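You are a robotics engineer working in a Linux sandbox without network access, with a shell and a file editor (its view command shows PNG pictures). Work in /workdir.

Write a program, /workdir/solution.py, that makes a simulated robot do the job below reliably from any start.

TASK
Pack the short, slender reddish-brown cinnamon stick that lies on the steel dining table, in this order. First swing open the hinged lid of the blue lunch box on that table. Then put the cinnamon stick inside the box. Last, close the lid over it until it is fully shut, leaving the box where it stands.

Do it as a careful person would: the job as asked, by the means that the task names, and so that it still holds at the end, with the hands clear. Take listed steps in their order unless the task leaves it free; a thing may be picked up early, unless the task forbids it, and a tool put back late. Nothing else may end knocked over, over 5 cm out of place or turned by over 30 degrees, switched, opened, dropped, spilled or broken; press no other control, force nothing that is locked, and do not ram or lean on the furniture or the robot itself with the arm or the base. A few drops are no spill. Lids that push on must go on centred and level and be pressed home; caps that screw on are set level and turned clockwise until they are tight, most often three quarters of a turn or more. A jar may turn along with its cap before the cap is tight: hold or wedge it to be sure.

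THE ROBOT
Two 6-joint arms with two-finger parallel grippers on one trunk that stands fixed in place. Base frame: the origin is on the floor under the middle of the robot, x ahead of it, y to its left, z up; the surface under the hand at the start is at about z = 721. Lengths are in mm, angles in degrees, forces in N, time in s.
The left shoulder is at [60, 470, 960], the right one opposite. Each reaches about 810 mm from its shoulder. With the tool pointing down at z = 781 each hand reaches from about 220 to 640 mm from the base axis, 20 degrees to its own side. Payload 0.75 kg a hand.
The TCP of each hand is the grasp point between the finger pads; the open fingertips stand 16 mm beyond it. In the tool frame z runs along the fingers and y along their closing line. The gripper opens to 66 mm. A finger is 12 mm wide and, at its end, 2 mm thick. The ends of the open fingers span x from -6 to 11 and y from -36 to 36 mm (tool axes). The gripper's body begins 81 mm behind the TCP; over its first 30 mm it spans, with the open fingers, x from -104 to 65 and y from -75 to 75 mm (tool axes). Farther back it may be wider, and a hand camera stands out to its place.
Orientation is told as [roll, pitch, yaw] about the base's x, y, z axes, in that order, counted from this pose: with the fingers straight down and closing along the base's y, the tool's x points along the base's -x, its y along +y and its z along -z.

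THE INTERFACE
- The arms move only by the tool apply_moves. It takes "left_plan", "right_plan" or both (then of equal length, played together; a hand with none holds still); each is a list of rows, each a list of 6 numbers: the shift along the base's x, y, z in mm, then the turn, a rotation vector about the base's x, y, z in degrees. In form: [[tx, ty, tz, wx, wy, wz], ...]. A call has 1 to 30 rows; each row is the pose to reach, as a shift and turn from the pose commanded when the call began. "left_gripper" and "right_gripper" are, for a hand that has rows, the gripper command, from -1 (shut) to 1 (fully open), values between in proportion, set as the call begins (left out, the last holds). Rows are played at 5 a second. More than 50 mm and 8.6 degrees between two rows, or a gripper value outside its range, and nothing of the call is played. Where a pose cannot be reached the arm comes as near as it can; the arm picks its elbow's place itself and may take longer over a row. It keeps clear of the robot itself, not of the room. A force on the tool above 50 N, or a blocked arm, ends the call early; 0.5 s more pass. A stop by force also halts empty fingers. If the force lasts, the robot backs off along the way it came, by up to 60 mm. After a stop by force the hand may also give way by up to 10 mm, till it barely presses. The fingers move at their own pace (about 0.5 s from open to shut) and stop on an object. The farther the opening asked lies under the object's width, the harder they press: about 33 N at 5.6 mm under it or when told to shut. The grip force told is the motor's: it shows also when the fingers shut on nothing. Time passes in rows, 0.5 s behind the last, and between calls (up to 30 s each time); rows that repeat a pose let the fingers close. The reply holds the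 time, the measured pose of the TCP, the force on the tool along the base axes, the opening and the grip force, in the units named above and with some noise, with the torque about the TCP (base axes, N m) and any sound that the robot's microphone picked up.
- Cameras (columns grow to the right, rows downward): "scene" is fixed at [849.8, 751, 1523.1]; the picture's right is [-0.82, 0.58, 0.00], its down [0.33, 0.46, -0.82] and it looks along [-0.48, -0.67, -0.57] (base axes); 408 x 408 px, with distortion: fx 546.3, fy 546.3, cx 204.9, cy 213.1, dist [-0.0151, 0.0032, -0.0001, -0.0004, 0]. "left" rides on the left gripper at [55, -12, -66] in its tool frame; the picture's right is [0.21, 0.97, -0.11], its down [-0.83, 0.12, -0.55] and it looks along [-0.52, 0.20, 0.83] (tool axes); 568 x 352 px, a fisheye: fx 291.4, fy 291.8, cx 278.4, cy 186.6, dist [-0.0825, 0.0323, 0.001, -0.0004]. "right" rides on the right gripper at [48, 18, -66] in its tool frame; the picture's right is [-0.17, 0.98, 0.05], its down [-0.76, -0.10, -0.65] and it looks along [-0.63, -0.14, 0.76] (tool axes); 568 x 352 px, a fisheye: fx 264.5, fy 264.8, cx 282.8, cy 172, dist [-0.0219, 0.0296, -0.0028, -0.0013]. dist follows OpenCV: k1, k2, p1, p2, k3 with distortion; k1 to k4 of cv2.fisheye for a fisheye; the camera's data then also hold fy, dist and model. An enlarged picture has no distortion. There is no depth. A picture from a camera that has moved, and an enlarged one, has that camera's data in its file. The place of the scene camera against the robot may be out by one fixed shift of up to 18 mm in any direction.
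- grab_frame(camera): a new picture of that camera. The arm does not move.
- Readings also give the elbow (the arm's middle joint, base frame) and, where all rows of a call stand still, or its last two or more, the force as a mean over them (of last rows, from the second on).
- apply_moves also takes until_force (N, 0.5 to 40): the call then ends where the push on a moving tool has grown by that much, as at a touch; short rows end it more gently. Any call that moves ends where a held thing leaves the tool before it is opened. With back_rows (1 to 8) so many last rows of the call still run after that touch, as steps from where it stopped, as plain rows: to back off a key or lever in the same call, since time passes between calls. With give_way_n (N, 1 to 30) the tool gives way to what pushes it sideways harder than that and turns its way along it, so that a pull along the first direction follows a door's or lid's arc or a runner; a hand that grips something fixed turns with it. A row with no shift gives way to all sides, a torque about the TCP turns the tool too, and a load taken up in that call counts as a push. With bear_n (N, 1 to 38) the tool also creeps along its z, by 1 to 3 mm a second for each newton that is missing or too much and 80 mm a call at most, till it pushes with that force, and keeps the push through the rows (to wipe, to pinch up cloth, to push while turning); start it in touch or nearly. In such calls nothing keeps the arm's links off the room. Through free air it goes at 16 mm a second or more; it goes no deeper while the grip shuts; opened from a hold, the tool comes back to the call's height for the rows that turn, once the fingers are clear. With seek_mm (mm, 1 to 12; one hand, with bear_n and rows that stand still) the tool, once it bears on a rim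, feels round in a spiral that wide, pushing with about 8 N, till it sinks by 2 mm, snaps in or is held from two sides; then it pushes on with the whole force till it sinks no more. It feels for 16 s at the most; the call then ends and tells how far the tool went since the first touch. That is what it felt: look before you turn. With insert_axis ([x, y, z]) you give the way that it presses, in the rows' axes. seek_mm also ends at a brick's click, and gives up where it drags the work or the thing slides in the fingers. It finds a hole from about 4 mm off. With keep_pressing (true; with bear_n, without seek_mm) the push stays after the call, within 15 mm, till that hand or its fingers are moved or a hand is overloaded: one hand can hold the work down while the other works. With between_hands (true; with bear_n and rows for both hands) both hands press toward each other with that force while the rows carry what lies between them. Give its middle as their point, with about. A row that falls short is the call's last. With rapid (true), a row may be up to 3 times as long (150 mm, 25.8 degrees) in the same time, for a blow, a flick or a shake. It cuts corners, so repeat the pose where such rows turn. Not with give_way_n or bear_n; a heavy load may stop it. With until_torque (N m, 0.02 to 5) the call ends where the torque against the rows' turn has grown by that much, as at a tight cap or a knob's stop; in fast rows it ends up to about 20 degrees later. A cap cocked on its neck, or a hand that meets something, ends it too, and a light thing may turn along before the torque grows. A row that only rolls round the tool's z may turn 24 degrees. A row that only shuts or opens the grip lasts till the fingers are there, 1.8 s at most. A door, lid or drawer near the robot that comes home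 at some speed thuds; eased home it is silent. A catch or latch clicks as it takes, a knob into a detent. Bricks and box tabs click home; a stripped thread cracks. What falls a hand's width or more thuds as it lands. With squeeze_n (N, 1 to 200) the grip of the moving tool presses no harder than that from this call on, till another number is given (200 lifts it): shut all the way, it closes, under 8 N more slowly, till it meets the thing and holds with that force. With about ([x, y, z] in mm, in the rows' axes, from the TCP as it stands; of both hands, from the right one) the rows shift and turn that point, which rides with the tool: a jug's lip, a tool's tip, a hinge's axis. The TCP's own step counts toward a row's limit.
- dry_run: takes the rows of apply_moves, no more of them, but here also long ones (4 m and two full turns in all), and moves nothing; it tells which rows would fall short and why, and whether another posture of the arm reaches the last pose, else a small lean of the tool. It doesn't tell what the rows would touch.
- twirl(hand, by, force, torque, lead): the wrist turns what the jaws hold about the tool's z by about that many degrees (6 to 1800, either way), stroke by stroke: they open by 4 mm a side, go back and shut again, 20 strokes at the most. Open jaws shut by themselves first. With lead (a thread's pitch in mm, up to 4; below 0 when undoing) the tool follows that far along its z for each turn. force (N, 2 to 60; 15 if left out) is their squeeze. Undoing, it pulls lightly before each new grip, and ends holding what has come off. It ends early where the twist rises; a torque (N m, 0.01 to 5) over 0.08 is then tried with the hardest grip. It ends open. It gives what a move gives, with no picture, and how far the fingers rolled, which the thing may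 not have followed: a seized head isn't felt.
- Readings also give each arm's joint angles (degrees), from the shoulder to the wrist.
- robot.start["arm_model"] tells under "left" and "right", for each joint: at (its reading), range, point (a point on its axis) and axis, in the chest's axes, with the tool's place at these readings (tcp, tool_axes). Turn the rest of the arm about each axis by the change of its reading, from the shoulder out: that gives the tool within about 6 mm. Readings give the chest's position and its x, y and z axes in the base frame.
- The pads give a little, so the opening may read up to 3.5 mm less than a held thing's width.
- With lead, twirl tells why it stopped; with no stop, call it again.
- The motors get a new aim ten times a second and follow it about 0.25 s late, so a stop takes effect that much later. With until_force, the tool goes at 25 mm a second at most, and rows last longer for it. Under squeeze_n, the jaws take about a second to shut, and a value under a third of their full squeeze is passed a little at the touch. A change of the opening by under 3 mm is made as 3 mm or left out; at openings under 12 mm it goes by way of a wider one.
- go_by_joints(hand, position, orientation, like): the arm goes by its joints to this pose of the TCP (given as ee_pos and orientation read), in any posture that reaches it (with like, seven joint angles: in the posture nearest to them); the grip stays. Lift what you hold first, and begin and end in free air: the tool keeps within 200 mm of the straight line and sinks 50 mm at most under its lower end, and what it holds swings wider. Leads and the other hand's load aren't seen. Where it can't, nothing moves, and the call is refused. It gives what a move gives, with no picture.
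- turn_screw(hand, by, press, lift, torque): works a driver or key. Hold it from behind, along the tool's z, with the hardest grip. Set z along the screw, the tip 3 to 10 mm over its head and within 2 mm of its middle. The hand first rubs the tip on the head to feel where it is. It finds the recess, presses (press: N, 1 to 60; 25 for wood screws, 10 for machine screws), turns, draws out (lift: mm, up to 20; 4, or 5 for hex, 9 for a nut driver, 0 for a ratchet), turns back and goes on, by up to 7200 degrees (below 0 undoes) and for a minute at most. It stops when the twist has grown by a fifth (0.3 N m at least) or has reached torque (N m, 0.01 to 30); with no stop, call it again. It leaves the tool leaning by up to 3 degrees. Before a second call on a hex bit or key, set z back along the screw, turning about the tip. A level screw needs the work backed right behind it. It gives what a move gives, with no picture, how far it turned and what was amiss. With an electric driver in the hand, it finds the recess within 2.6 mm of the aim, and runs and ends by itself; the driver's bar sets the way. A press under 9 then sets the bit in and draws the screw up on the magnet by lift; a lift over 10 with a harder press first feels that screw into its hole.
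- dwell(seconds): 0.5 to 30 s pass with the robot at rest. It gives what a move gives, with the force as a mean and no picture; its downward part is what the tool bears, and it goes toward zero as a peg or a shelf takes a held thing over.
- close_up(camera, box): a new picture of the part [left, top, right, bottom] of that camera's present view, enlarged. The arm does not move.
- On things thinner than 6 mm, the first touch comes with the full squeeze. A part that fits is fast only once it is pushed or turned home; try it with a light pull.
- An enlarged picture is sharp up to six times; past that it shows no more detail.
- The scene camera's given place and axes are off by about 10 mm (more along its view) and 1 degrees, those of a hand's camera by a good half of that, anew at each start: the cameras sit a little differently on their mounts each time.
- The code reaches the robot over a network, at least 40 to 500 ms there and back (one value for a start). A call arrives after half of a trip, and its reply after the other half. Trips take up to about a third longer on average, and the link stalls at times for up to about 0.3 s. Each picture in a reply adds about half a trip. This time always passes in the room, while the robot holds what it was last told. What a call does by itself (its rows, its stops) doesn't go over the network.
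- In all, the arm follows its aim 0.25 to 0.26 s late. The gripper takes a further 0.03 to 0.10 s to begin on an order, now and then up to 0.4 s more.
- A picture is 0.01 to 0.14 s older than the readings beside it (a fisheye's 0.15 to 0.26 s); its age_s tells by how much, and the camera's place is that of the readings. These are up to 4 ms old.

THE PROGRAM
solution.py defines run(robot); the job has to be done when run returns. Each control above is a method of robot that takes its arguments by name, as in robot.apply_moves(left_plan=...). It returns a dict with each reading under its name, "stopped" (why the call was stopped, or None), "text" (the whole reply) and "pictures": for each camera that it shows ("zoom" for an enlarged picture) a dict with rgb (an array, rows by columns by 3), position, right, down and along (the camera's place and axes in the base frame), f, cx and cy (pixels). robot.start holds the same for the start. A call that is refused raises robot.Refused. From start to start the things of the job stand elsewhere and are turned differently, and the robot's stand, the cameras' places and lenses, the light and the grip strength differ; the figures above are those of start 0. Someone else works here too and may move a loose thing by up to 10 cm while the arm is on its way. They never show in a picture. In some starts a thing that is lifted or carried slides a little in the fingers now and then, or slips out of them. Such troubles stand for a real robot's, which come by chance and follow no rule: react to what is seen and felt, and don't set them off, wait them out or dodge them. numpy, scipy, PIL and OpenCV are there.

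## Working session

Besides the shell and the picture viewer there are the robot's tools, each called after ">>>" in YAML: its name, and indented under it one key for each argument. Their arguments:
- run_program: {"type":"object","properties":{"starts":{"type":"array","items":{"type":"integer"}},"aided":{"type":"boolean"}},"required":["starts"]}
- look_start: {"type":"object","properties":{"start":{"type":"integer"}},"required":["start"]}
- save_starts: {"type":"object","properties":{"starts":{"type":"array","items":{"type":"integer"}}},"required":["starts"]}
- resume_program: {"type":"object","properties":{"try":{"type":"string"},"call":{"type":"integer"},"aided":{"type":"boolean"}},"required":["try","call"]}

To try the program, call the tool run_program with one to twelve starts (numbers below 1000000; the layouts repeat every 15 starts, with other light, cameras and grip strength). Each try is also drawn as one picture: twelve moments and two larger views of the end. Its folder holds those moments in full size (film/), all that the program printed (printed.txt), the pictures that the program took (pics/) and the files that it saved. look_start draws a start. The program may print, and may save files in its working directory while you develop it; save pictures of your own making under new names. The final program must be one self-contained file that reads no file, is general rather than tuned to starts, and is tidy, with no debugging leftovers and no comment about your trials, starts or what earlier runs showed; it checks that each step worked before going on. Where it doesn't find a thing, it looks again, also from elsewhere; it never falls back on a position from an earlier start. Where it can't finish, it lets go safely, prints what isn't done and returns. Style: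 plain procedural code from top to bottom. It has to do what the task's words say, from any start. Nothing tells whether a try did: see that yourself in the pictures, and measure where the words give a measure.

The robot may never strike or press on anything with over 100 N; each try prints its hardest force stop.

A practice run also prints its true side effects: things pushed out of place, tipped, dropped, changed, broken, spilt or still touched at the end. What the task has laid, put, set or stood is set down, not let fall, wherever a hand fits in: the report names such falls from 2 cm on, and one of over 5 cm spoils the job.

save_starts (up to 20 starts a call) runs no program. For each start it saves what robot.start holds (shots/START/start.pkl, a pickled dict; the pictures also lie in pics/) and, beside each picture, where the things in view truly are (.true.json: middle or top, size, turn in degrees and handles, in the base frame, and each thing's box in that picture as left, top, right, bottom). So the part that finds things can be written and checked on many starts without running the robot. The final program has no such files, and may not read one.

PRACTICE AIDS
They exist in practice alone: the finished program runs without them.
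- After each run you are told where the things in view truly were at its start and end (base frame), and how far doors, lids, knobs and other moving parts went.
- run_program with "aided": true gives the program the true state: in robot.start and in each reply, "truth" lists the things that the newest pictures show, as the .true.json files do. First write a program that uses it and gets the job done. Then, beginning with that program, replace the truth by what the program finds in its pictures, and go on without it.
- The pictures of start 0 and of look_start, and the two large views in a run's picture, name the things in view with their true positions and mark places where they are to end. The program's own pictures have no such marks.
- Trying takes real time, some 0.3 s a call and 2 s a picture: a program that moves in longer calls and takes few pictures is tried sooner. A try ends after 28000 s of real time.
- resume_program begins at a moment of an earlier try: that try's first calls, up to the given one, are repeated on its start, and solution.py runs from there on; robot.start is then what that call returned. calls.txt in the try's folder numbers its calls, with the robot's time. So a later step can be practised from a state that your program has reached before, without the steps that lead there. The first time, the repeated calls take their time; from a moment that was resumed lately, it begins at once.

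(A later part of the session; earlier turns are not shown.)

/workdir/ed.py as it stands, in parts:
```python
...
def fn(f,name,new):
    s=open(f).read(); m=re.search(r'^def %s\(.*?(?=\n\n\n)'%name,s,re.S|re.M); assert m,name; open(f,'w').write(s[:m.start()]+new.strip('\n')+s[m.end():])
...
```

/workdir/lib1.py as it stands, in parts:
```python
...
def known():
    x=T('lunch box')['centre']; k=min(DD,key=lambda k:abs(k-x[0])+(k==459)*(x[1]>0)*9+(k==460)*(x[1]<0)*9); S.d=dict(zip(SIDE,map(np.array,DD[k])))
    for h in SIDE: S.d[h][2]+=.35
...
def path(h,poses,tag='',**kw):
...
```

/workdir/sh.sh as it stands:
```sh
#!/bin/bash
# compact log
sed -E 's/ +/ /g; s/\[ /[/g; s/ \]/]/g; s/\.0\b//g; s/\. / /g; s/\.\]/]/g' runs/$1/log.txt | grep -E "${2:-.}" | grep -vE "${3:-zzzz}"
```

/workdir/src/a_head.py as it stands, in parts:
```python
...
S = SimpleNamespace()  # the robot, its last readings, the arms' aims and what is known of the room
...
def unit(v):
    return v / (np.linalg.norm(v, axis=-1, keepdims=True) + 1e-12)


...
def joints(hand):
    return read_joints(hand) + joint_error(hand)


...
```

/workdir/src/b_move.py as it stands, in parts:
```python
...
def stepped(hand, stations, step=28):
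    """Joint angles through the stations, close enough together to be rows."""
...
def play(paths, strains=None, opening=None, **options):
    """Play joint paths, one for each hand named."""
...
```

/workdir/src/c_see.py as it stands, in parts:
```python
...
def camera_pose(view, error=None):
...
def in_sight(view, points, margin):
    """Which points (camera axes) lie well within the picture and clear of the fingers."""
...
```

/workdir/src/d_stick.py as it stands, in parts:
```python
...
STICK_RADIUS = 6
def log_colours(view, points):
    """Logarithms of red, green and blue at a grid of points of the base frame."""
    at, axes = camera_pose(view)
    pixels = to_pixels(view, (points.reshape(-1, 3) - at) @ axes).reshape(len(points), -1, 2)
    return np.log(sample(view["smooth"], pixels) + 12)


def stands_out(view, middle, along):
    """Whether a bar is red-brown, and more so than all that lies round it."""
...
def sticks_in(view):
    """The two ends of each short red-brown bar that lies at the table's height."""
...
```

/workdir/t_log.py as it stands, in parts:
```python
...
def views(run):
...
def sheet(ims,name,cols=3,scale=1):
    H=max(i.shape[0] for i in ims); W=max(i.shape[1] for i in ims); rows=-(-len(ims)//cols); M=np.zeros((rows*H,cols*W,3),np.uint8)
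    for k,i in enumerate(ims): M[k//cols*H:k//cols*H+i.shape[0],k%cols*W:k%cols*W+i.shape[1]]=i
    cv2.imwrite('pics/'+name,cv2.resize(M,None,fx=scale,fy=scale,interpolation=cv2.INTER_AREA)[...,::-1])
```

```bash
cd /workdir && sed -n '420,700p' src/e_task.py; cat src/d_stick.py
```

```text
        raise Setback("the lid did not come up")
    box = S.known[BOX]
    stages = from_angle(RAISING, min(box[5] - 5, 28)).stages
    settle(fork.hand, *forking(box, fork, *stages[0]))
    swing_lid(box, fork, stages[:3])
    swing_lid(propped, prop, PROPPING.stages[-2:])
    park(prop.hand)
    swing_lid(box, fork, stages[2:])


def fork_lid(swing):
    fork = cheapest(swing_plans(S.known[BOX], swing), "the lid's rim")
    park(OTHER[fork.hand])
    box = approach(fork.hand, fork.path[0])
    settle(fork.hand, *forking(box, fork, *swing.stages[0]))
    swing_lid(box, fork, swing.stages)


# ---------------------------------------------------------------- the stick

FLOOR_SPOTS = corners((0, -25, 25, -50, 50), (0, -12), [4])
PINCH = np.array([3.4, 0, 10])  # where the stick's axis lies between the fingers
SQUEEZE = 5


def pinching(point, azimuth, lean, sway):
    """The pose that holds a stick lying along an azimuth. The hand leans along the stick and sways round it."""
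    axes = rot(rot(Z, azimuth) @ X, sway) @ pointing(azimuth, 90 - lean)
    return point - axes @ PINCH, axes


def sighting(place, distance):
    """A pose drawn back along its camera's line of sight."""
    return place[0] + place[1] @ [.55, 0, -1] * distance, place[1]


def holding(hand):
    return 5 < S.last[hand + "_opening"] < 20


def laying(box, spot, turn, lean, sway):
    return pinching(from_box(spot, box), box[3] + turn, lean, sway)


def plan_laying(hand, box, lean, spots, start):
    """The best way to lay down, on one of these spots, a stick that was taken with this lean; or None."""
    ways = []
    for spot, turn, slope, sway in product(spots, range(0, 360, 30), (0, -12, 12, -24, 24), (0, -12, 12, -25, 25)):
        lay = spot + Z * (STICK_RADIUS + abs(slope) / 2.5), turn, lean + slope, sway
        place = laying(box, *lay)
        path = solve(hand, [raised(place, 60), place], 1, 2)
        if path:
            cost = np.linalg.norm(spot - spots[0]) / 10 + abs(slope) / 2 + abs(sway) / 3 + np.abs(path[0] - start).max() / 30
            ways.append((cost + tightness(hand, path), lay, path))
    return next((way[:2] for way in sorted(ways, key=lambda way: way[0])
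                 if all(clearance(hand, q, 28, box, None, True) > 12 for q in np.linspace(*way[2], 4))), None)


def packing_plans(box, stick, spots):
    """For each hand that can do it, the best way to take the stick up and lay it on one of these spots."""
    plans = []
    for hand in SIDE:
        takes = {}
        for flip, lean, sway in product((0, 180), range(-40, 41, 10), (0, -12, 12, -24, 24, -35, 35)):
            place = pinching(stick.mean(0), heading(stick[1] - stick[0]) + flip, lean, sway)
            path = solve(hand, [sighting(place, 90), place, raised(place, 65)], 1, 2)
            if path and all(clearance(hand, q, 50, box, None, True) > 6 for q in path):
                cost = abs(lean) / 2 + abs(sway) + tightness(hand, path) + S.dice.uniform(0, 3)
                takes.setdefault(lean, []).append((cost, (flip, lean, sway), path[0]))
        for cost, take, start in sorted(map(min, takes.values())):
            way = plan_laying(hand, box, take[1], spots, start)
            if way:
                plans.append(SimpleNamespace(cost=cost + way[0], hand=hand, take=take, start=start, lay=way[1]))
                break
    return plans


def handover_spots(box):
    """Spots on the table clear of the box (in its frame) that both arms reach best."""
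    spots = corners(range(280, 521, 30), range(-60, 61, 20), [box[2]])
    spots = spots[np.minimum(box_gap(spots + Z * 30, box), box_gap(spots + Z * 150, box) - 30) > 55]
    spots = sorted(spots, key=lambda spot: max(np.linalg.norm(spot - shoulder(hand)) for hand in SIDE))
    return [(spot - box[:3]) @ rot(Z, box[3]) / box[4] for spot in spots[:4]]


def stick_plans(box):
    """Ways to lay the stick in the box; else ways to lay it where the other hand can take it there."""
    def helps(plan):
        stick = from_box(plan.lay[0] + np.outer([-25, 25], rot(Z, plan.lay[1]) @ X), box)
        return packing_plans(box, stick, FLOOR_SPOTS)

    return (packing_plans(box, S.stick, FLOOR_SPOTS)
            or [plan for spot in handover_spots(box) for plan in packing_plans(box, S.stick, [spot]) if helps(plan)])


def take_stick(plan):
    hand, (flip, lean, sway) = plan.hand, plan.take
    travel(hand, plan.start, 66)
    for distance in (45, 28):
        planned = S.stick
        S.stick = min(sticks_in(take_view(hand)), key=lambda ends: np.linalg.norm((ends - planned).mean(0)), default=None)
        if S.stick is None:
            raise Setback("the stick is not where it was")
        S.stick = S.stick[::1 if (S.stick[1] - S.stick[0]) @ (planned[1] - planned[0]) > 0 else -1]
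        note('stick', stick_err()) #D
        if np.linalg.norm(S.stick - planned, axis=1).max() > 22:
            raise Setback("the stick lies elsewhere now")
        place = pinching(S.stick.mean(0), heading(S.stick[1] - S.stick[0]) + flip, lean, sway)
        glide(hand, *sighting(place, distance))
    grip(hand, 36, 200)
    settle(hand, *raised(place, 18))
    touch_down(hand)
    for force in (3, 0, -3):
        ease_off(hand, force)
        grip(hand, 0, SQUEEZE)
        if S.last[hand + "_opening"] < 16:
            break
        grip(hand, 36, 200)
    glide(hand, *raised(pose(hand), 20), 4)
    if not holding(hand):
        raise Setback("the fingers missed the stick")


def carry(hand, place):
    """Take the stick to a pose at that pose's height, round the box where its lid is in the way."""
    box, goal = S.known[BOX], inverse(hand, *place)
    glide(hand, *raised(pose(hand), place[0][2] - pose(hand)[0][2]))
    halfway = forward(hand, (joints(hand) + goal) / 2)
    for point in [halfway[0], *from_box(corners((-150, 150), (-10, -70, -130), [0]), box)]:
        station = solve(hand, [(np.r_[point[:2], place[0][2]], halfway[1])], 1)
        path = station and stepped(hand, [joints(hand), *station, goal], 14)
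        if path and all(clearance(hand, q, 12, box) > 6 for q in path):
            return follow(hand, path)
    return travel(hand, goal)


def set_down(hand):
    touch_down(hand)
    ease_off(hand, 0)
    grip(hand, 28, SQUEEZE)
    glide(hand, *raised(pose(hand), 60))
    grip(hand, 66, 200)


def lay_stick(plan):
    hand, place = plan.hand, laying(S.known, *plan.lay)
    carry(hand, raised(place, 60))
    settle(hand, *raised(place, 18))
    set_down(hand)


# ---------------------------------------------------------------- the job

def within_reach(box):
    """Whether the hands can swing the lid both ways and lay the stick in, with the box in this place."""
    return stick_plans(np.r_[box[:5], LID_OPEN]) and swing_plans(box, LOWERING) and raising_plans(box)


def roomier_place(box):
    """The place nearest its own at which the hands get at the box, even after a push that strays a little."""
    strays = [side * stray for stray in np.diag([7, 7, 0, 3, 0, 0])[[3, 0, 1]] for side in (1, -1)]
    for distance, turn, azimuth in product(range(10, 150, 10), (0, -1, 1), range(0, 360, 30)):
        place = S.home + np.r_[distance * rot(Z, S.home[3] + azimuth) @ X, turn * min(distance / 3.5, 12), 0, 0]
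        if (box_shift(box, place) > 12 and off_stick(place) and all(any(catch_plans(place + stray)) for stray in strays)
                and any(push_plans(box, place)) and within_reach(place)
                and (distance < 30 or any(plan.cost < 130 for plan in push_routes(place, S.home)))):
            return place
    raise Setback("the arms cannot get at both sides of the box")


def open_lid(attempt):
    lid = look_at_lid()
    box = S.known[BOX]
    if lid > 90:
        return True
    if lid > 30:
        fork_lid(from_angle(RAISING, lid - 5))
    elif lid and within_reach(box):
        raise_lid(cheapest(raising_plans(box), "the lid's rim"))
    elif not lid and any(catch_plans(box)) and within_reach(box):
        release_catch(cheapest(catch_plans(box), "the catch"), min(13 + 2 * attempt, 20))
    else:
        push_box(roomier_place(box))
    return False


def pack_stick(_):
    if S.stick is None:
        middle = from_box([0, 0, 10], S.known)
        view = gaze(nearer_hand(middle), middle, S.known[3] + 90, 75, 240)
        if refit_box(view, {LID_OPEN: 2}) and stick_in_box(view):
            return True
        find_stick([])
    plan = cheapest(stick_plans(S.known[BOX]), "the stick")
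    park(OTHER[plan.hand])
    take_stick(plan)
    S.stick = None
    lay_stick(plan)
    return False


def close_lid(_):
    lid = look_at_lid()
    if lid > 30:
        fork_lid(from_angle(LOWERING, lid))
        return False
    clicked = press_shut()
    return look_at_lid() <= 2 * AJAR * clicked


def return_box(attempt):
    if box_shift(S.known, S.home) > 15:
        push_box(S.home)
        look_at_lid()
    return box_shift(S.known, S.home) <= 15 + 3 * attempt


def let_go():
    """Set down what a hand holds, and draw both hands back from the work."""
    for hand in SIDE:
        with suppress(Setback, S.robot.Refused):
            if holding(hand):
                S.stick = None
                set_down(hand)
        with suppress(Setback, S.robot.Refused):
            if clearance(hand, joints(hand), S.last[hand + "_opening"], S.known[BOX]) < 20:
                glide(hand, *raised(pose(hand), 0, 45), 5)
            if not holding(hand):
                grip(hand, None, 200)


def carry_out(step, attempts):
    """Repeat a step, which looks and then acts, until it sees that its work is done."""
    for attempt in range(attempts):
        try:
            if step(attempt):
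                return True
        except (Setback, S.robot.Refused) as trouble:
            print("Setback:", trouble)
            note('SETBACK', step.__name__, trouble) #D
            let_go()
    return False


def begin(robot):
    S.robot, S.last, S.stick, S.dice = robot, robot.start, None, np.random.default_rng(0)
    S.seat, S.aim, S.lead, S.sent, S.touched = dict.fromkeys(SIDE, np.zeros(6)), {}, {}, {}, False
    start_estimate([450, 0, 721, 0, 1.05, 0])
    for hand in SIDE:
        come_to_rest(hand, np.zeros(6))


def run(robot):
    begin(robot)
    steps = [("find the box and the stick", survey, 3), ("open the lid", open_lid, 20),
             ("lay the stick in the box", pack_stick, 10), ("shut the lid", close_lid, 8),
             ("leave the box in its place", return_box, 6)]
    while steps and carry_out(*steps[0][1:]):
        print("Done:", steps.pop(0)[0])
    for name, _, _ in steps:
        print("Not done:", name)
    carry_out(stand_clear, 3)
# ---------------------------------------------------------------- seeing the stick

STICK_RADIUS = 6


def log_colours(view, points):
    """Logarithms of red, green and blue at a grid of points of the base frame."""
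    at, axes = camera_pose(view)
    pixels = to_pixels(view, (points.reshape(-1, 3) - at) @ axes).reshape(len(points), -1, 2)
    return np.log(sample(view["smooth"], pixels) + 12)


def stands_out(view, middle, along):
    """Whether a bar is red-brown, and more so than all that lies round it."""
    angles = np.linspace(0, 2 * np.pi, 40)[:, None]
    inside = middle + 20 * np.cos(angles) * along
    around = middle + 42 * np.cos(angles) * along + 22 * np.sin(angles) * np.cross(Z, along)
    inside, around = -np.diff(log_colours(view, np.array([inside, around])))
    redder, yellower = np.median(inside, 0) - np.median(around, 0)
    return (np.median(inside[:, 0]) > max(0, np.percentile(around[:, 0], 95)) + .16
            and redder < .7 and .08 * redder < yellower < 1.25 * redder)


def sticks_in(view):
    """The two ends of each short red-brown bar that lies at the table's height."""
    at, axes = camera_pose(view)
    xs, ys = np.mgrid[170:760, -480:480]
    ground = np.dstack([xs, ys, np.full(xs.shape, S.known[2] + STICK_RADIUS)])
    points = (ground.reshape(-1, 3) - at) @ axes
    seen = (in_sight(view, points, 2) & (unit(points) @ axes[2] < -.45)).reshape(xs.shape)
    hidden = cv2.dilate(np.uint8(~seen), np.ones((5, 5))) > 0
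    redness = cv2.GaussianBlur(log_colours(view, ground) @ np.float32([1, -.7, -.3]), (0, 0), 1)
    redness = cv2.morphologyEx(redness, cv2.MORPH_TOPHAT, cv2.getStructuringElement(cv2.MORPH_ELLIPSE, (27, 27)))
    found = []
    for level in (.3, .22, .16, .11, .08):
        count, labels, stats, _ = cv2.connectedComponentsWithStats(np.uint8((redness > level) & seen))
        for patch in (labels == k for k in range(1, count) if 300 < stats[k, cv2.CC_STAT_AREA] < 1600):
            middle, (spreads, ways) = ground[patch].mean(0), np.linalg.eigh(np.cov(ground[patch].T))
            width, length = np.sqrt(12 * spreads[1:])
            if (42 < length < 76 and 7 < width < 22 and patch.sum() > .8 * length * width
                    and np.percentile(redness[patch], 80) > 1.6 * level and not hidden[patch].any()
                    and stands_out(view, middle, ways[:, 2])
                    and all(np.linalg.norm(middle - ends.mean(0)) > 15 for ends in found)):
                found.append(middle + np.outer([-.5, .5], ways[:, 2] * length))
    return found


def stick_in_box(view):
    """Whether enough brown shows on the box's blue floor."""
    floor = from_box(corners(np.arange(-92, 92), np.arange(-58, 58), [4 + STICK_RADIUS]), S.known)
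    at, axes = camera_pose(view)
    points = (floor - at) @ axes
    seen = in_sight(view, points, 3) & covered(points, (from_box(ring(96, 62, 22, 42.5), S.known) - at) @ axes)
    red, green, blue = log_colours(view, floor)[:, 0].T
    return (seen & (red > blue + .1) & (red > green + .1)).sum() > 150
```

```bash
cd /workdir && cat src/c_see.py; cat ed.py t_log.py build.sh; cat t_h.py
```

```text
# ---------------------------------------------------------------- cameras

def camera_axes(picture):
    u, _, vt = np.linalg.svd(np.array([picture["right"], picture["down"], picture["along"]], float).T)
    return u @ vt


def distortion(picture, t):
    k = picture.get("dist", np.zeros(4))
    high = k[2] * t ** 6 + k[3] * t ** 8 if picture.get("model") == "fisheye" else 0
    return 1 + k[0] * t ** 2 + k[1] * t ** 4 + high


def to_pixels(picture, points):
    """Pixels of points given in the camera's axes."""
    r = np.hypot(points[:, 0], points[:, 1]) + 1e-9
    t = np.minimum(np.arctan2(r, points[:, 2]), 1.5)
    if picture.get("model") != "fisheye":
        t = np.tan(t)
    flat = points[:, :2] * (t * distortion(picture, t) / r)[:, None]
    return flat * [picture["f"], picture.get("fy", picture["f"])] + [picture["cx"], picture["cy"]]


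def to_rays(picture, pixels):
    flat = (pixels - [picture["cx"], picture["cy"]]) / [picture["f"], picture.get("fy", picture["f"])]
    t = r = np.hypot(*flat.T) + 1e-9
    for _ in range(8):
        t = r / distortion(picture, t)
    if picture.get("model") != "fisheye":
        t = np.arctan(t)
    return np.c_[flat * (np.sin(t) / r)[:, None], np.cos(t)]


def sample(image, pixels):
    pixels = pixels.astype(np.float32)
    return cv2.remap(image, pixels[..., 0], pixels[..., 1], cv2.INTER_LINEAR, borderMode=cv2.BORDER_REPLICATE)


def make_view(camera, picture):
    """A picture together with its camera's place: in the base frame, or in its hand's frame."""
    view = dict(picture, camera=camera, at=np.array(picture["position"], float), axes=camera_axes(picture),
                smooth=cv2.GaussianBlur(picture["rgb"].astype(np.float32), (0, 0), .8))
    if camera in SIDE:
        position, axes = read_pose(camera)
        view.update(at=axes.T @ (view["at"] - position), axes=axes.T @ view["axes"],
                    joints=read_joints(camera), opening=S.last[camera + "_opening"])
    return view


def take_view(camera):
    return make_view(camera, S.robot.grab_frame(camera=camera)["pictures"][camera])


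def zoom_view(view, middle, radius):
    """An enlarged picture of what lies round a point."""
    at, axes = camera_pose(view)
    pixel = to_pixels(view, (middle[None] - at) @ axes)[0]
    size = np.array(view["rgb"].shape[1::-1])
    half = int(np.clip(radius * view["f"] / np.linalg.norm(middle - at), 34, size.min() // 2))
    pixel = np.clip(pixel, half, size - half).astype(int)
    reply = S.robot.close_up(camera=view["camera"], box=np.r_[pixel - half, pixel + half].tolist())
    return make_view(view["camera"], reply["pictures"]["zoom"])


def mount(view):
    seat = S.seat[view["camera"]]
    return view["at"] + seat[:3], rot(seat[3:]) @ view["axes"]


def camera_pose(view, error=None):
    camera = view["camera"]
    if error is None:
        error = joint_error(camera) if camera in SIDE else S.known[SCENE]
    if camera not in SIDE:
        return view["at"] + error[:3], rot(error[3:]) @ view["axes"]
    position, axes = forward(camera, view["joints"] + error)
    at, turn = mount(view)
    return position + axes @ at, axes @ turn


def seat_camera(views):
    """How a hand's camera truly sits (shift, turn), from the edges of its own dark fingers."""
    view = views[0]
    spots = []
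    for side in (1, -1):
        shape = finger(side, view["opening"])
        for a, b, parts in ((4, 0, np.linspace(0, .95, 15)), (0, 1, np.linspace(.2, .8, 8)),
                            (3, 7, np.linspace(.05, 1, 15))):
            spots += [(shape[a] + (shape[b] - shape[a]) * f, shape[b] - shape[a], shape[:8].mean(0)) for f in parts]
    points, along, inside = np.array(spots).transpose(1, 0, 2)

    def pixels(p, seat):
        return to_pixels(view, (p - view["at"] - seat[:3]) @ rot(seat[3:]) @ view["axes"])

    def outward(seat):
        here = pixels(points, seat)
        normal = unit((pixels(points + along * .01, seat) - here)[:, ::-1] * [1, -1])
        return normal * np.sign(((here - pixels(inside, seat)) * normal).sum(1))[:, None]

    def rise(image, where, step):
        return np.maximum(sample(image, where + step) - sample(image, where - step), 0).max(-1)

    step, grid, best = outward(np.zeros(6))[::2] * 2.5, np.arange(-14, 14.1, .8), -1
    for depth in np.arange(-21, 21.1, 1.5):
        shifts = corners(grid, grid, [depth])
        moved = ((points[::2] - view["at"]) @ view["axes"])[None] - shifts[:, None]
        where = to_pixels(view, moved.reshape(-1, 3)).reshape(len(shifts), -1, 2)
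        score = np.mean([np.sqrt(rise(v["smooth"], where, step) / (sample(v["smooth"], where - step).max(-1) + 25))
                         for v in views], 0).clip(0, 1).mean(1)
        if score.max() > best:
            best, seat = score.max(), np.r_[view["axes"] @ shifts[score.argmax()], 0, 0, 0]
    for span in (6, 3):
        normal, steps = outward(seat), np.arange(-span, span + .1, .25)
        where = pixels(points, seat)[:, None] + normal[:, None] * steps[:, None]
        score = sum(np.sqrt(rise(v["smooth"], where, normal[:, None] * 1.2)) for v in views)
        edge = where[np.arange(len(where)), score.argmax(1)]
        seat = least_squares(lambda s: np.r_[((pixels(points, s) - edge) * normal).sum(1), s[:3] / 8, s[3:] * 3],
                             seat, loss="cauchy").x
    return seat


# ---------------------------------------------------------------- seeing the box

def silhouette(solid):
    """Outline corners of a convex solid in camera axes, and the inward normals of their cone."""
    rays = unit(solid)
    middle = unit(rays.mean(0))
    for _ in range(20):
        if (rays @ middle).min() > .1:
            break
        middle = unit(middle + .15 * rays[(rays @ middle).argmin()])
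    across = np.cross(middle, [.3, 1, .1])
    flat = np.c_[rays @ across, rays @ np.cross(middle, across)] / np.maximum(rays @ middle, 1e-3)[:, None]
    order = cv2.convexHull(flat.astype(np.float32) * 1000, returnPoints=False)[:, 0]
    normals = unit(np.cross(rays[order], np.roll(rays[order], -1, 0)))
    return order, normals * np.sign(normals @ rays.mean(0))[:, None]


def covered(points, solid, margin=0.0):
    return (unit(points) @ silhouette(solid)[1].T).min(1) > -margin


def in_sight(view, points, margin):
    """Which points (camera axes) lie well within the picture and clear of the fingers."""
    size = np.array(view["rgb"].shape[1::-1])
    pixels = to_pixels(view, points)
    seen = ((pixels > 6) & (pixels < size - 7)).all(1) & (points[:, 2] > 0)
    if view.get("model") == "fisheye":
        seen &= np.linalg.norm(pixels - size / 2, axis=1) < .475 * size[0]
    if view["camera"] in SIDE:
        at, axes = mount(view)
        for side in (1, -1):
            seen &= ~covered(points, (finger(side, view["opening"]) - at) @ axes, margin / view["f"])
    return seen


def blue_mask(view):
    red, green, blue = view["smooth"].transpose(2, 0, 1)
    return (blue > 1.3 * red + 6) & (blue > 1.1 * green + 2)


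def blue_edge(view, pixels, normals, span):
    """Along each normal: how far off the blue ends, and how plainly."""
    steps = np.arange(-span, span + .01, max(.25, span / 40))
    line = pixels[:, None] + normals[:, None] * steps[:, None]
    deep, inner, outer, far = (sample(view["smooth"], line + normals[:, None] * k) for k in (-3.3, -1.3, 1.3, 3.3))
    blue_in, blue_out = deep[..., 2] - deep[..., 0], far[..., 2] - far[..., 0]
    contrast = np.linalg.norm(inner - outer, axis=-1)
    score = (np.sqrt(contrast) * np.clip((blue_in - blue_out) / (np.abs(blue_in) + 10), 0, .6)
             * np.clip(blue_in / (deep[..., 2] + 10) * 5, 0, 1))
    near = np.abs(steps - steps[score.argmax(1)][:, None]) <= 2
    return steps[(contrast * near).argmax(1)], score.max(1)


def outline(view, parts, index, margin):
    """Spots on the free outline of one part: weights of the corners, pixels, outward normals."""
    solid = parts[index]
    first, planes = silhouette(solid)
    second, far, rays = np.roll(first, -1), np.linalg.norm(solid, axis=1), unit(solid)
    lengths = np.linalg.norm(rays[second] - rays[first], axis=1) * view["f"]
    starts = np.r_[0, np.cumsum(lengths)]
    spots = np.arange(.1, starts[-1], 4)
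    k = np.searchsorted(starts, spots) - 1
    f = (spots - starts[k]) / lengths[k]
    f = f * far[first[k]] / (f * far[first[k]] + (1 - f) * far[second[k]])
    pick = np.eye(len(solid), sum(map(len, parts)), sum(map(len, parts[:index])))
    weights = pick[first[k]] * (1 - f)[:, None] + pick[second[k]] * f[:, None]
    points = weights @ np.concatenate(parts)
    pixels = to_pixels(view, points)
    normals = unit((to_pixels(view, points + np.cross(planes[k], points) * 1e-3) - pixels)[:, ::-1] * [1, -1])
    normals *= np.sign((normals * (to_pixels(view, points - planes[k] * .1) - pixels)).sum(1))[:, None]
    free = in_sight(view, points, margin)
    for other in parts[:index] + parts[index + 1:]:
        free &= ~covered(points, other, (1 if index > 1 else -.3) / view["f"])
    return weights[free], pixels[free], normals[free]


def parts_in_view(view, box, error=None):
    at, axes = camera_pose(view, error)
    return [(part - at) @ axes for part in box_parts(box)]


def fit_box(view, box, place_doubt, lid_doubt, span):
    """The estimate that the box's outline in a view gives, from a guess that is in doubt by so much."""
    camera = view["camera"]
    prior, spread = np.r_[box, S.known[6:]], S.spread.copy()
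    every = np.eye(len(prior))
    spread[5], spread[:, 5] = 0, 0
    spread[BOX, BOX] += np.square([place_doubt, place_doubt, 0, place_doubt / 2, 0, lid_doubt])
    if camera in SIDE:
        passing = PASSING[camera]
        prior[passing], spread[passing], spread[:, passing] = 0, 0, 0
        spread[passing, passing] = np.square(PASSING_SPREAD)
        used = np.r_[every[BOX], every[LASTING[camera]] + every[passing]]
    else:
        used = np.r_[every[BOX], every[SCENE]]
    known, firmness = prior.copy(), np.linalg.inv(spread)
    for radius in [r for r in (40, 40, 25, 15, 10, 6, 4, 3, 3) if r <= span]:
        state = used @ known
        parts = parts_in_view(view, state[:6], state[6:])
        found = [outline(view, parts, k, 5 + radius / 2) for k in range(2 if radius > 6 else len(parts))]
        weights, pixels, normals = (np.concatenate(column) for column in zip(*found))
        if len(pixels) < 30:
            return None
        offset, score = blue_edge(view, pixels, normals, radius)
        edge = pixels + normals * offset[:, None]

        def misses(s):
            points = weights @ np.concatenate(parts_in_view(view, s[:6], s[6:]))
            return ((to_pixels(view, points) - edge) * normals).sum(1)

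        slope = np.array([misses(state + e * 1e-3) + offset for e in np.eye(12)]).T * 1e3 @ used
        for slack in (.5, .25, .2, .2):
            miss = misses(used @ known)
            trust = (score > .8) / (1 + (miss / (radius * slack)) ** 2) / max(1.5, radius / 2) ** 2
            total = firmness + slope.T * trust @ slope
            known -= np.linalg.solve(total, slope.T @ (trust * miss) + firmness @ (known - prior))
    return SimpleNamespace(known=known, spread=np.linalg.inv(total), match=np.mean((score > .8) & (np.abs(miss) < 1.5)))


def adopt(fits):
    """Take over the first fit that matches well, or else the best. Tells how well it matched: 0 if none did."""
    best = SimpleNamespace(known=S.known, spread=S.spread, match=0)
    for fit in filter(None, fits):
        if fit.match > max(best.match + .1, .5):
            best = fit
        if best.match > .82:
            break
    S.known, S.spread = best.known, best.spread
    return best.match


def likeness(view, mask):
    """A function that tells how well the silhouette of a guess at the box agrees with a mask (0 to 1)."""
    rows, columns = np.mgrid[3:mask.shape[0]:6, 3:mask.shape[1]:6].reshape(2, -1)
    rays = to_rays(view, np.c_[columns, rows])
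    seen = in_sight(view, rays, 3)
    rays, blue = rays[seen], mask[rows, columns][seen]

    def score(box):
        body, lid = parts_in_view(view, box)[:2]
        inside = covered(rays, body) | covered(rays, lid)
        return (inside & blue).sum() / max((inside | blue).sum(), 1)

    return score


def spot_box(view, lid, turn):
    """Guesses at the box from the blue patches of a whole view. It may be turned by so much either way."""
    count, labels, stats, middles = cv2.connectedComponentsWithStats(
        cv2.morphologyEx(blue_mask(view).astype(np.uint8), cv2.MORPH_OPEN, np.ones((3, 3))))
    at, axes = camera_pose(view)
    moves, found = corners(*[(0, -1, 1)] * 3) @ (np.eye(6)[[0, 1, 3]] * [[1], [1], [.5]]), []
    for k in [k for k in range(1, count) if stats[k, cv2.CC_STAT_AREA] > 900]:
        ray = axes @ to_rays(view, middles[k:k + 1])[0]
        x, y, _ = at + ray * (S.known[2] + 35 + lid / 3 - at[2]) / min(ray[2], -.05)
        if not (150 < x < 760 and abs(y) < 500):
            continue
        score = likeness(view, labels == k)
        for yaw in S.known[3] + np.arange(-turn, turn + 1, 30):
            box = np.array([x, y, S.known[2], yaw, S.known[4], lid])
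            for step in (24, 24, 12, 12, 6, 3):
                box = max(box + step * moves, key=score)
            if score(box) > .5 and all(box_shift(box, other) > 8 for _, other in found):
                found.append((score(box), box))
    return [box for _, box in sorted(found, key=lambda guess: -guess[0])]


def box_fits(view, lids, doubt, turn=30):
    """Fits for these lid angles, each with its doubt: where the box is supposed to be, then wherever it shows.

    Its reflection in the table makes the box seem nearer than it is."""
    for lid in lids:
        yield fit_box(view, np.r_[S.known[:5], lid], doubt, lids[lid], 25 if doubt else 40)
    for lid in lids:
        for box, farther in product(spot_box(view, lid, turn), (0, 15, 30)):
            away = np.r_[unit(box[:2] - camera_pose(view)[0][:2]), 0, 0, 0, 0]
            fit = fit_box(view, box + farther * away, 40, lids[lid], 15 if view["camera"] == "scene" else 25)
            if fit and abs(fit.known[3] - S.known[3]) < turn + 25:
                yield fit


def front_evidence(view):
    """Above zero where the long wall in view bears what it is supposed to: the lip and flap, or the hinges."""
    box = S.known[BOX]
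    at, axes = camera_pose(view)
    side = np.sign((at - box[:3]) @ rot(Z, box[3]) @ Y)
    if side * unit(at - from_box([0, 66 * side, 42], box)) @ rot(Z, box[3]) @ Y < .3:
        return 0.0
    strengths = []
    for shapes, mirror in (((LIP, FLAP), -side), ((KNUCKLE, KNUCKLE * [-1, 1, 1]), side)):
        parts = [(from_box(shape * [1, mirror, 1], box) - at) @ axes for shape in shapes]
        _, pixels, normals = (np.concatenate(c) for c in zip(*[outline(view, parts, k, 5) for k in (0, 1)]))
        if len(pixels) < 15:
            return 0.0
        line = sample(view["smooth"], pixels[:, None] + normals[:, None] * np.arange(-3, 4)[:, None]).sum(-1)
        strengths.append(np.log(np.abs(line[:, 2:] - line[:, :-2]).max(1) + 2).mean())
    return side * (strengths[1] - strengths[0])


import re
def sub(f,a,b):
    s=open(f).read(); assert s.count(a)==1,(f,a,s.count(a)); open(f,'w').write(s.replace(a,b))
def fn(f,name,new):
    s=open(f).read(); m=re.search(r'^def %s\(.*?(?=\n\n\n)'%name,s,re.S|re.M); assert m,name; open(f,'w').write(s[:m.start()]+new.strip('\n')+s[m.end():])
A,B,C,D,E=['src/'+n for n in ('a_head.py','b_move.py','c_see.py','d_stick.py','e_task.py')]
from t_plan import *
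def load(run):
    L=pickle.load(open(f'runs/{run}/log.pkl','rb'))
    return [(n,kw,r,SimpleNamespace(**{k:pickle.loads(v) for k,v in st.items()})) for n,kw,r,_,st in L]
if __name__=='__main__':
  for run,ks in (('038_start11',(41,42,43)),('038_start0',(35,36))):
    L=load(run)
    for k in ks:
        n,kw,r,st=L[k]; S.last=r
        for h in SIDE: print(k,h,(st.sent[h]-read_joints(h)).round(1),np.linalg.norm(forward(h,st.sent[h])[0]-read_pose(h)[0]).round(),np.linalg.norm(turn_between(forward(h,st.sent[h])[1],read_pose(h)[1])).round(1))
    print(r['stopped'])
def views(run):
    Lg=load(run); lid=0; T={}
    for k,(n,kw,r,st) in enumerate(Lg):
        if 'left_ee_pos' in r: last=r
        for t in r.get('truth',[]):
            if 'tilt' in t or 'pivot' in t: T[t['name']]=t
        if n in ('grab_frame','close_up'):
            for a,b in vars(st).items(): setattr(S,a,b)
            S.last=last
            yield k,make_view(kw['camera'],list(r['pictures'].values())[0]),T
def overlay(v):
    I=v['rgb'].copy(); parts=parts_in_view(v,S.known[BOX])
    for k in range(5):
        _,px,nr=outline(v,parts,k,5)
        if not len(px): continue
        o,sc=blue_edge(v,px,nr,3)
        for u,a,s in zip(px,o,sc): cv2.circle(I,tuple(np.int32(u.round())),1,(0,255,0) if abs(a)<1.5 and s>.8 else (255,0,0),-1)
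    return I
def sheet(ims,name,cols=3,scale=1):
    H=max(i.shape[0] for i in ims); W=max(i.shape[1] for i in ims); rows=-(-len(ims)//cols); M=np.zeros((rows*H,cols*W,3),np.uint8)
    for k,i in enumerate(ims): M[k//cols*H:k//cols*H+i.shape[0],k%cols*W:k%cols*W+i.shape[1]]=i
    cv2.imwrite('pics/'+name,cv2.resize(M,None,fx=scale,fy=scale,interpolation=cv2.INTER_AREA)[...,::-1])
#!/bin/bash
# usage: build.sh [experiment.py] | build.sh final
cd /workdir
if [ "$1" = final ]; then cat src/*.py | grep -v '#D$' > solution.py; else cat src/*.py $1 dev.py > solution.py; fi
python3 lint.py
from t_plan import *
S.dice=np.random.default_rng(0); rng=np.random.default_rng(1)
for k in map(int,sys.argv[1:]):
    box,stick=L[k]; box=np.r_[box[:5],105.]; out=[]; t=time.time()
    for j in range(8):
        while 1:
            m=np.mean(stick,0)+(j>0)*rot(Z,rng.uniform(0,360))@X*rng.uniform(40,100)
            if m[0]>235 and box_gap(m[None],box)[0]>40: break
        S.stick=m+(np.array(stick)-np.mean(stick,0))@rot(Z,(j>0)*rng.uniform(-30,30))
        P=packing_plans(box,S.stick,FLOOR_SPOTS); r=''
        if not P:
            P=packing_plans(box,S.stick,handover_spots(box)); r='H'
            if P:
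                p=min(P,key=lambda p:p.cost); m2=from_box(p.lay[0],box); m2[2]=m[2]; S.stick=m2+np.outer([-28,28],rot(Z,box[3]+p.lay[1])@X); r+=str(m2[:2].round()); P=packing_plans(box,S.stick,FLOOR_SPOTS)
        out.append(r+(str(round(min(p.cost for p in P))) if P else 'FAIL%s'%m[:2].round()))
    print(k,*out,'t',round(time.time()-t),flush=True)
```

```bash
cd /workdir && cat > /tmp/e1.py <<'EOF'
from ed import *
fn(B,'follow','''
def follow(hand, path, opening=None):
    """Play a path in legs, each from where the joints have truly got to."""
    for first in range(0, len(path), 14):
        leg = stepped(hand, [joints(hand), path[first]]) + path[first + 1:first + 14]
        play({hand: leg + leg[-1:]}, opening=opening)
''')
EOF
grep -n "play(\|follow(\|bear_down(" src/*.py; cat t_plan.py | head -30; cat > t_b.py <<'EOF'
from t_log import *
ims=[]
for k,v,T in views('052_start171'):
    if k in (191,211,227,245,262):
        print(k,v['camera'],[e.round() for e in sticks_in(v)], S.known[:6].round(1))
        ims.append(v['rgb'])
sheet(ims,'a.png',2)
EOF
python3 t_b.py
```

```text
src/b_move.py:148:def play(paths, strains=None, opening=None, **options):
src/b_move.py:169:def follow(hand, path, opening=None):
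src/b_move.py:170:    play({hand: path + path[-1:]}, opening=opening)
src/b_move.py:173:def bear_down(hand, path, forces):
src/b_move.py:174:    play({hand: path}, {hand: [strain(hand, q, -Z * force) for q, force in zip(path, forces)]})
src/b_move.py:178:    play({hand: [joints(hand)] * 14}, opening=opening, squeeze_n=squeeze)
src/b_move.py:194:            follow(hand, leg[first:first + 14], opening)
src/b_move.py:212:    follow(hand, reach(hand, line(pose(hand), (position, axes), step)), opening)
src/b_move.py:234:        bear_down(hand, reach(hand, [raised(start, -drop)] * 2), [0, 0])
src/b_move.py:245:        bear_down(hand, still, [-lift] * 2)
src/e_task.py:172:        bear_down(plan.hand, still * 2, [force - 2, force])
src/e_task.py:175:    bear_down(plan.hand, still * 5, np.linspace(force, 0, 5))
src/e_task.py:313:        play(paths, {hand: [strain(hand, q, (hold.way - hold.down * Z) * force, hold.contact)
src/e_task.py:405:        follow(fork.hand, reach(fork.hand, [forking(box, fork, *step) for step in steps]), opening)
src/e_task.py:552:            return follow(hand, path)
import pickle,time,sys,glob
exec(''.join(open(f).read() for f in sorted(glob.glob('src/*.py'))))
def note(*a): pass
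def box_err(): return 0
S.known=np.zeros(36); L=pickle.load(open('lay.pkl','rb')); L[12][0][[2,4]]=710,1.1
np.set_printoptions(linewidth=200,suppress=True)
def brief(p): return 0
def true_box(): return np.zeros(6)
191 left [] [427.1  69.  719.5 -99.6   1.  106. ]
211 left [] [425.4  71.7 720.  -99.8   1.  104.8]
227 left [] [424.6  72.3 720.2 -99.8   1.  104.8]
245 left [] [424.   72.7 720.5 -99.8   1.  104.9]
262 left [array([[263., -48., 727.],
       [227., -83., 727.]])] [423.4  73.3 720.7 -99.9   1.  105.1]
```

View /workdir/pics/a.png

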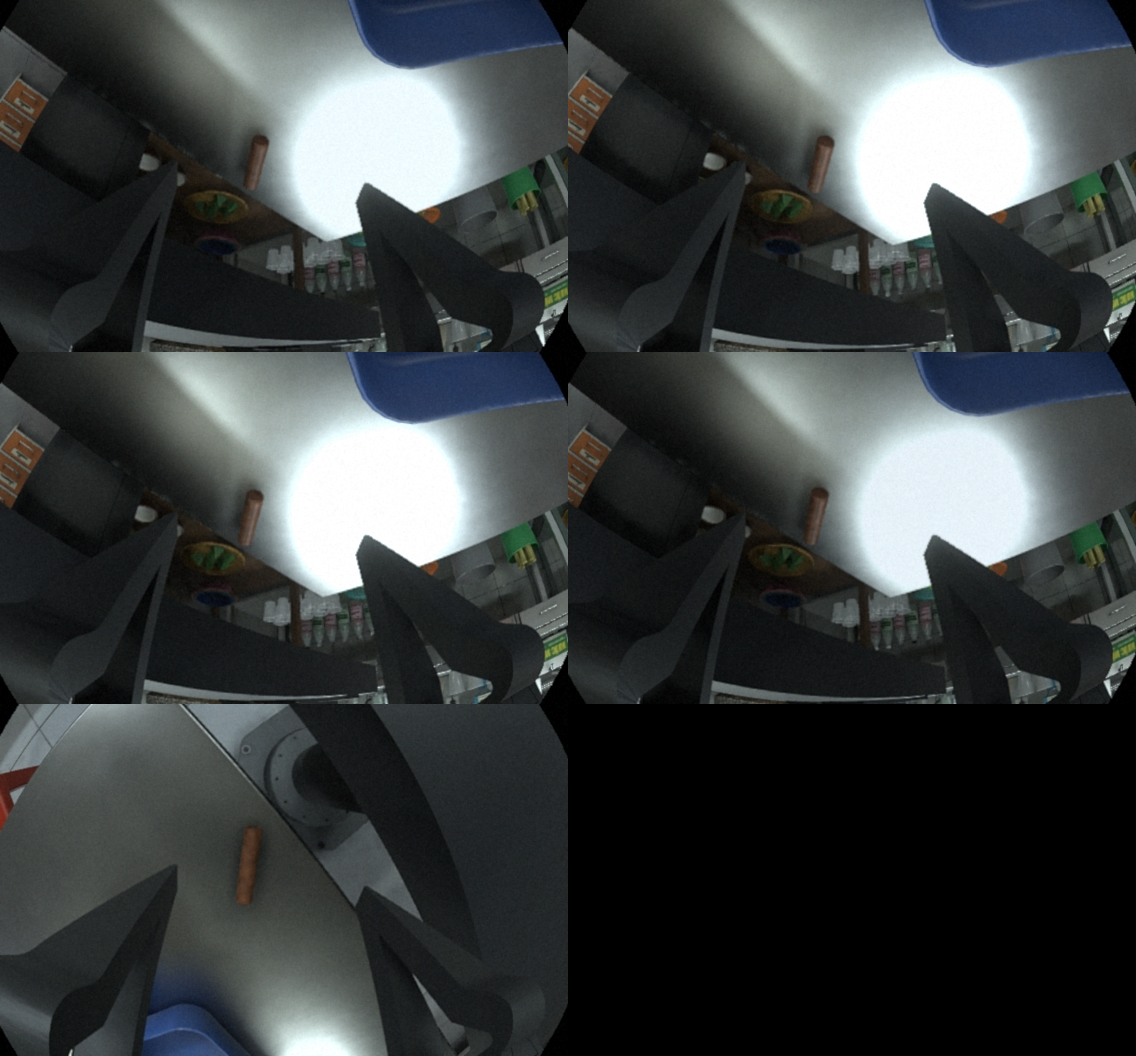

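```bash
cd /workdir && cat > t_b.py <<'EOF'
from t_log import *
def why(view,true):
    at, axes = camera_pose(view)
    print('sight',unit(true-at).round(2), np.linalg.norm(true-at).round())
    xs, ys = np.mgrid[170:760, -480:480]
    ground = np.dstack([xs, ys, np.full(xs.shape, S.known[2] + STICK_RADIUS)])
    points = (ground.reshape(-1, 3) - at) @ axes
    seen = (in_sight(view, points, 2) & (unit(points) @ axes[2] < -.45)).reshape(xs.shape)
    hidden = cv2.dilate(np.uint8(~seen), np.ones((5, 5))) > 0
    redness = cv2.GaussianBlur(log_colours(view, ground) @ np.float32([1, -.7, -.3]), (0, 0), 1)
    redness = cv2.morphologyEx(redness, cv2.MORPH_TOPHAT, cv2.getStructuringElement(cv2.MORPH_ELLIPSE, (27, 27)))
    for level in (.3, .22, .16, .11, .08):
        count, labels, stats, _ = cv2.connectedComponentsWithStats(np.uint8((redness > level) & seen))
        for patch in (labels == k for k in range(1, count) if 100 < stats[k, cv2.CC_STAT_AREA]):
            middle, (spreads, ways) = ground[patch].mean(0), np.linalg.eigh(np.cov(ground[patch].T))
            if np.linalg.norm(middle-true)>40: continue
            width, length = np.sqrt(12 * spreads[1:])
            print(level,middle.round(),patch.sum(),round(length),round(width),round(patch.sum()/length/width,2),round(np.percentile(redness[patch], 80)/level,2),hidden[patch].any(),stands_out(view, middle, ways[:, 2]))
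if __name__=='__main__':
  for k,v,T in views('052_start171'):
    if k in (191,245,262): why(v,np.array([247,-63,726.]))
EOF
python3 t_b.py; ./sh.sh 052_start171 'PLAN the stick' 'zzz'
```

```text
sight [-0.5  -0.61 -0.61] 197.0
0.3 [249. -60. 726.] 221 52 5 0.82 1.17 False False
0.22 [249. -62. 726.] 486 54 9 1.02 1.53 False False
0.16 [215. -86. 726.] 314 24 13 0.97 1.87 False False
0.16 [249. -62. 726.] 574 55 10 1.02 2.06 False False
0.11 [249. -62. 726.] 654 57 11 1.02 2.95 False False
0.08 [249. -63. 726.] 723 58 12 1.03 4.02 False False
sight [-0.52 -0.6  -0.61] 190.0
0.3 [246. -63. 726.] 248 56 5 0.84 1.2 False False
0.22 [245. -66. 726.] 526 56 9 1.02 1.57 False False
0.16 [211. -46. 726.] 124 16 8 0.91 1.18 True False
0.16 [245. -66. 726.] 613 58 10 1.02 2.13 False False
0.11 [245. -66. 726.] 699 59 11 1.03 3.05 False False
0.08 [245. -66. 726.] 766 61 12 1.02 4.16 False False
sight [ 0.11  0.23 -0.97] 192.0
0.3 [245. -66. 727.] 485 49 10 1.01 1.47 False True
0.22 [245. -66. 727.] 552 50 11 1.02 2.0 False True
0.16 [245. -66. 727.] 621 52 12 1.02 2.74 False True
0.11 [245. -66. 727.] 675 52 13 1.01 3.98 False True
0.08 [245. -66. 727.] 717 53 13 1.01 5.47 False True
PLAN the stick {'cost': 14, 'hand': 'left', 'take': (0, 20, 0), 'start': [56, 45, 71, 23, 62, -90], 'lay': (array([0., -12., 10]), 0, 20, 0)}
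PLAN the stick {'cost': 17, 'hand': 'left', 'take': (0, 20, 0), 'start': [56, 46, 71, 23, 61, -90], 'lay': (array([0., -12., 10]), 0, 20, 0)}
PLAN the stick {'cost': 17, 'hand': 'left', 'take': (0, 20, 0), 'start': [56, 46, 71, 23, 61, -90], 'lay': (array([0., -12., 10]), 0, 20, 0)}
PLAN the stick {'cost': 16, 'hand': 'left', 'take': (0, 20, 0), 'start': [56, 46, 71, 22, 62, -90], 'lay': (array([0., -12., 10]), 0, 20, 0)}
PLAN the stick {'cost': 17, 'hand': 'left', 'take': (180, -20, 0), 'start': [65, 48, 61, 21, 66, 102], 'lay': (array([0., 0., 10]), 210, -20, 0)}
```

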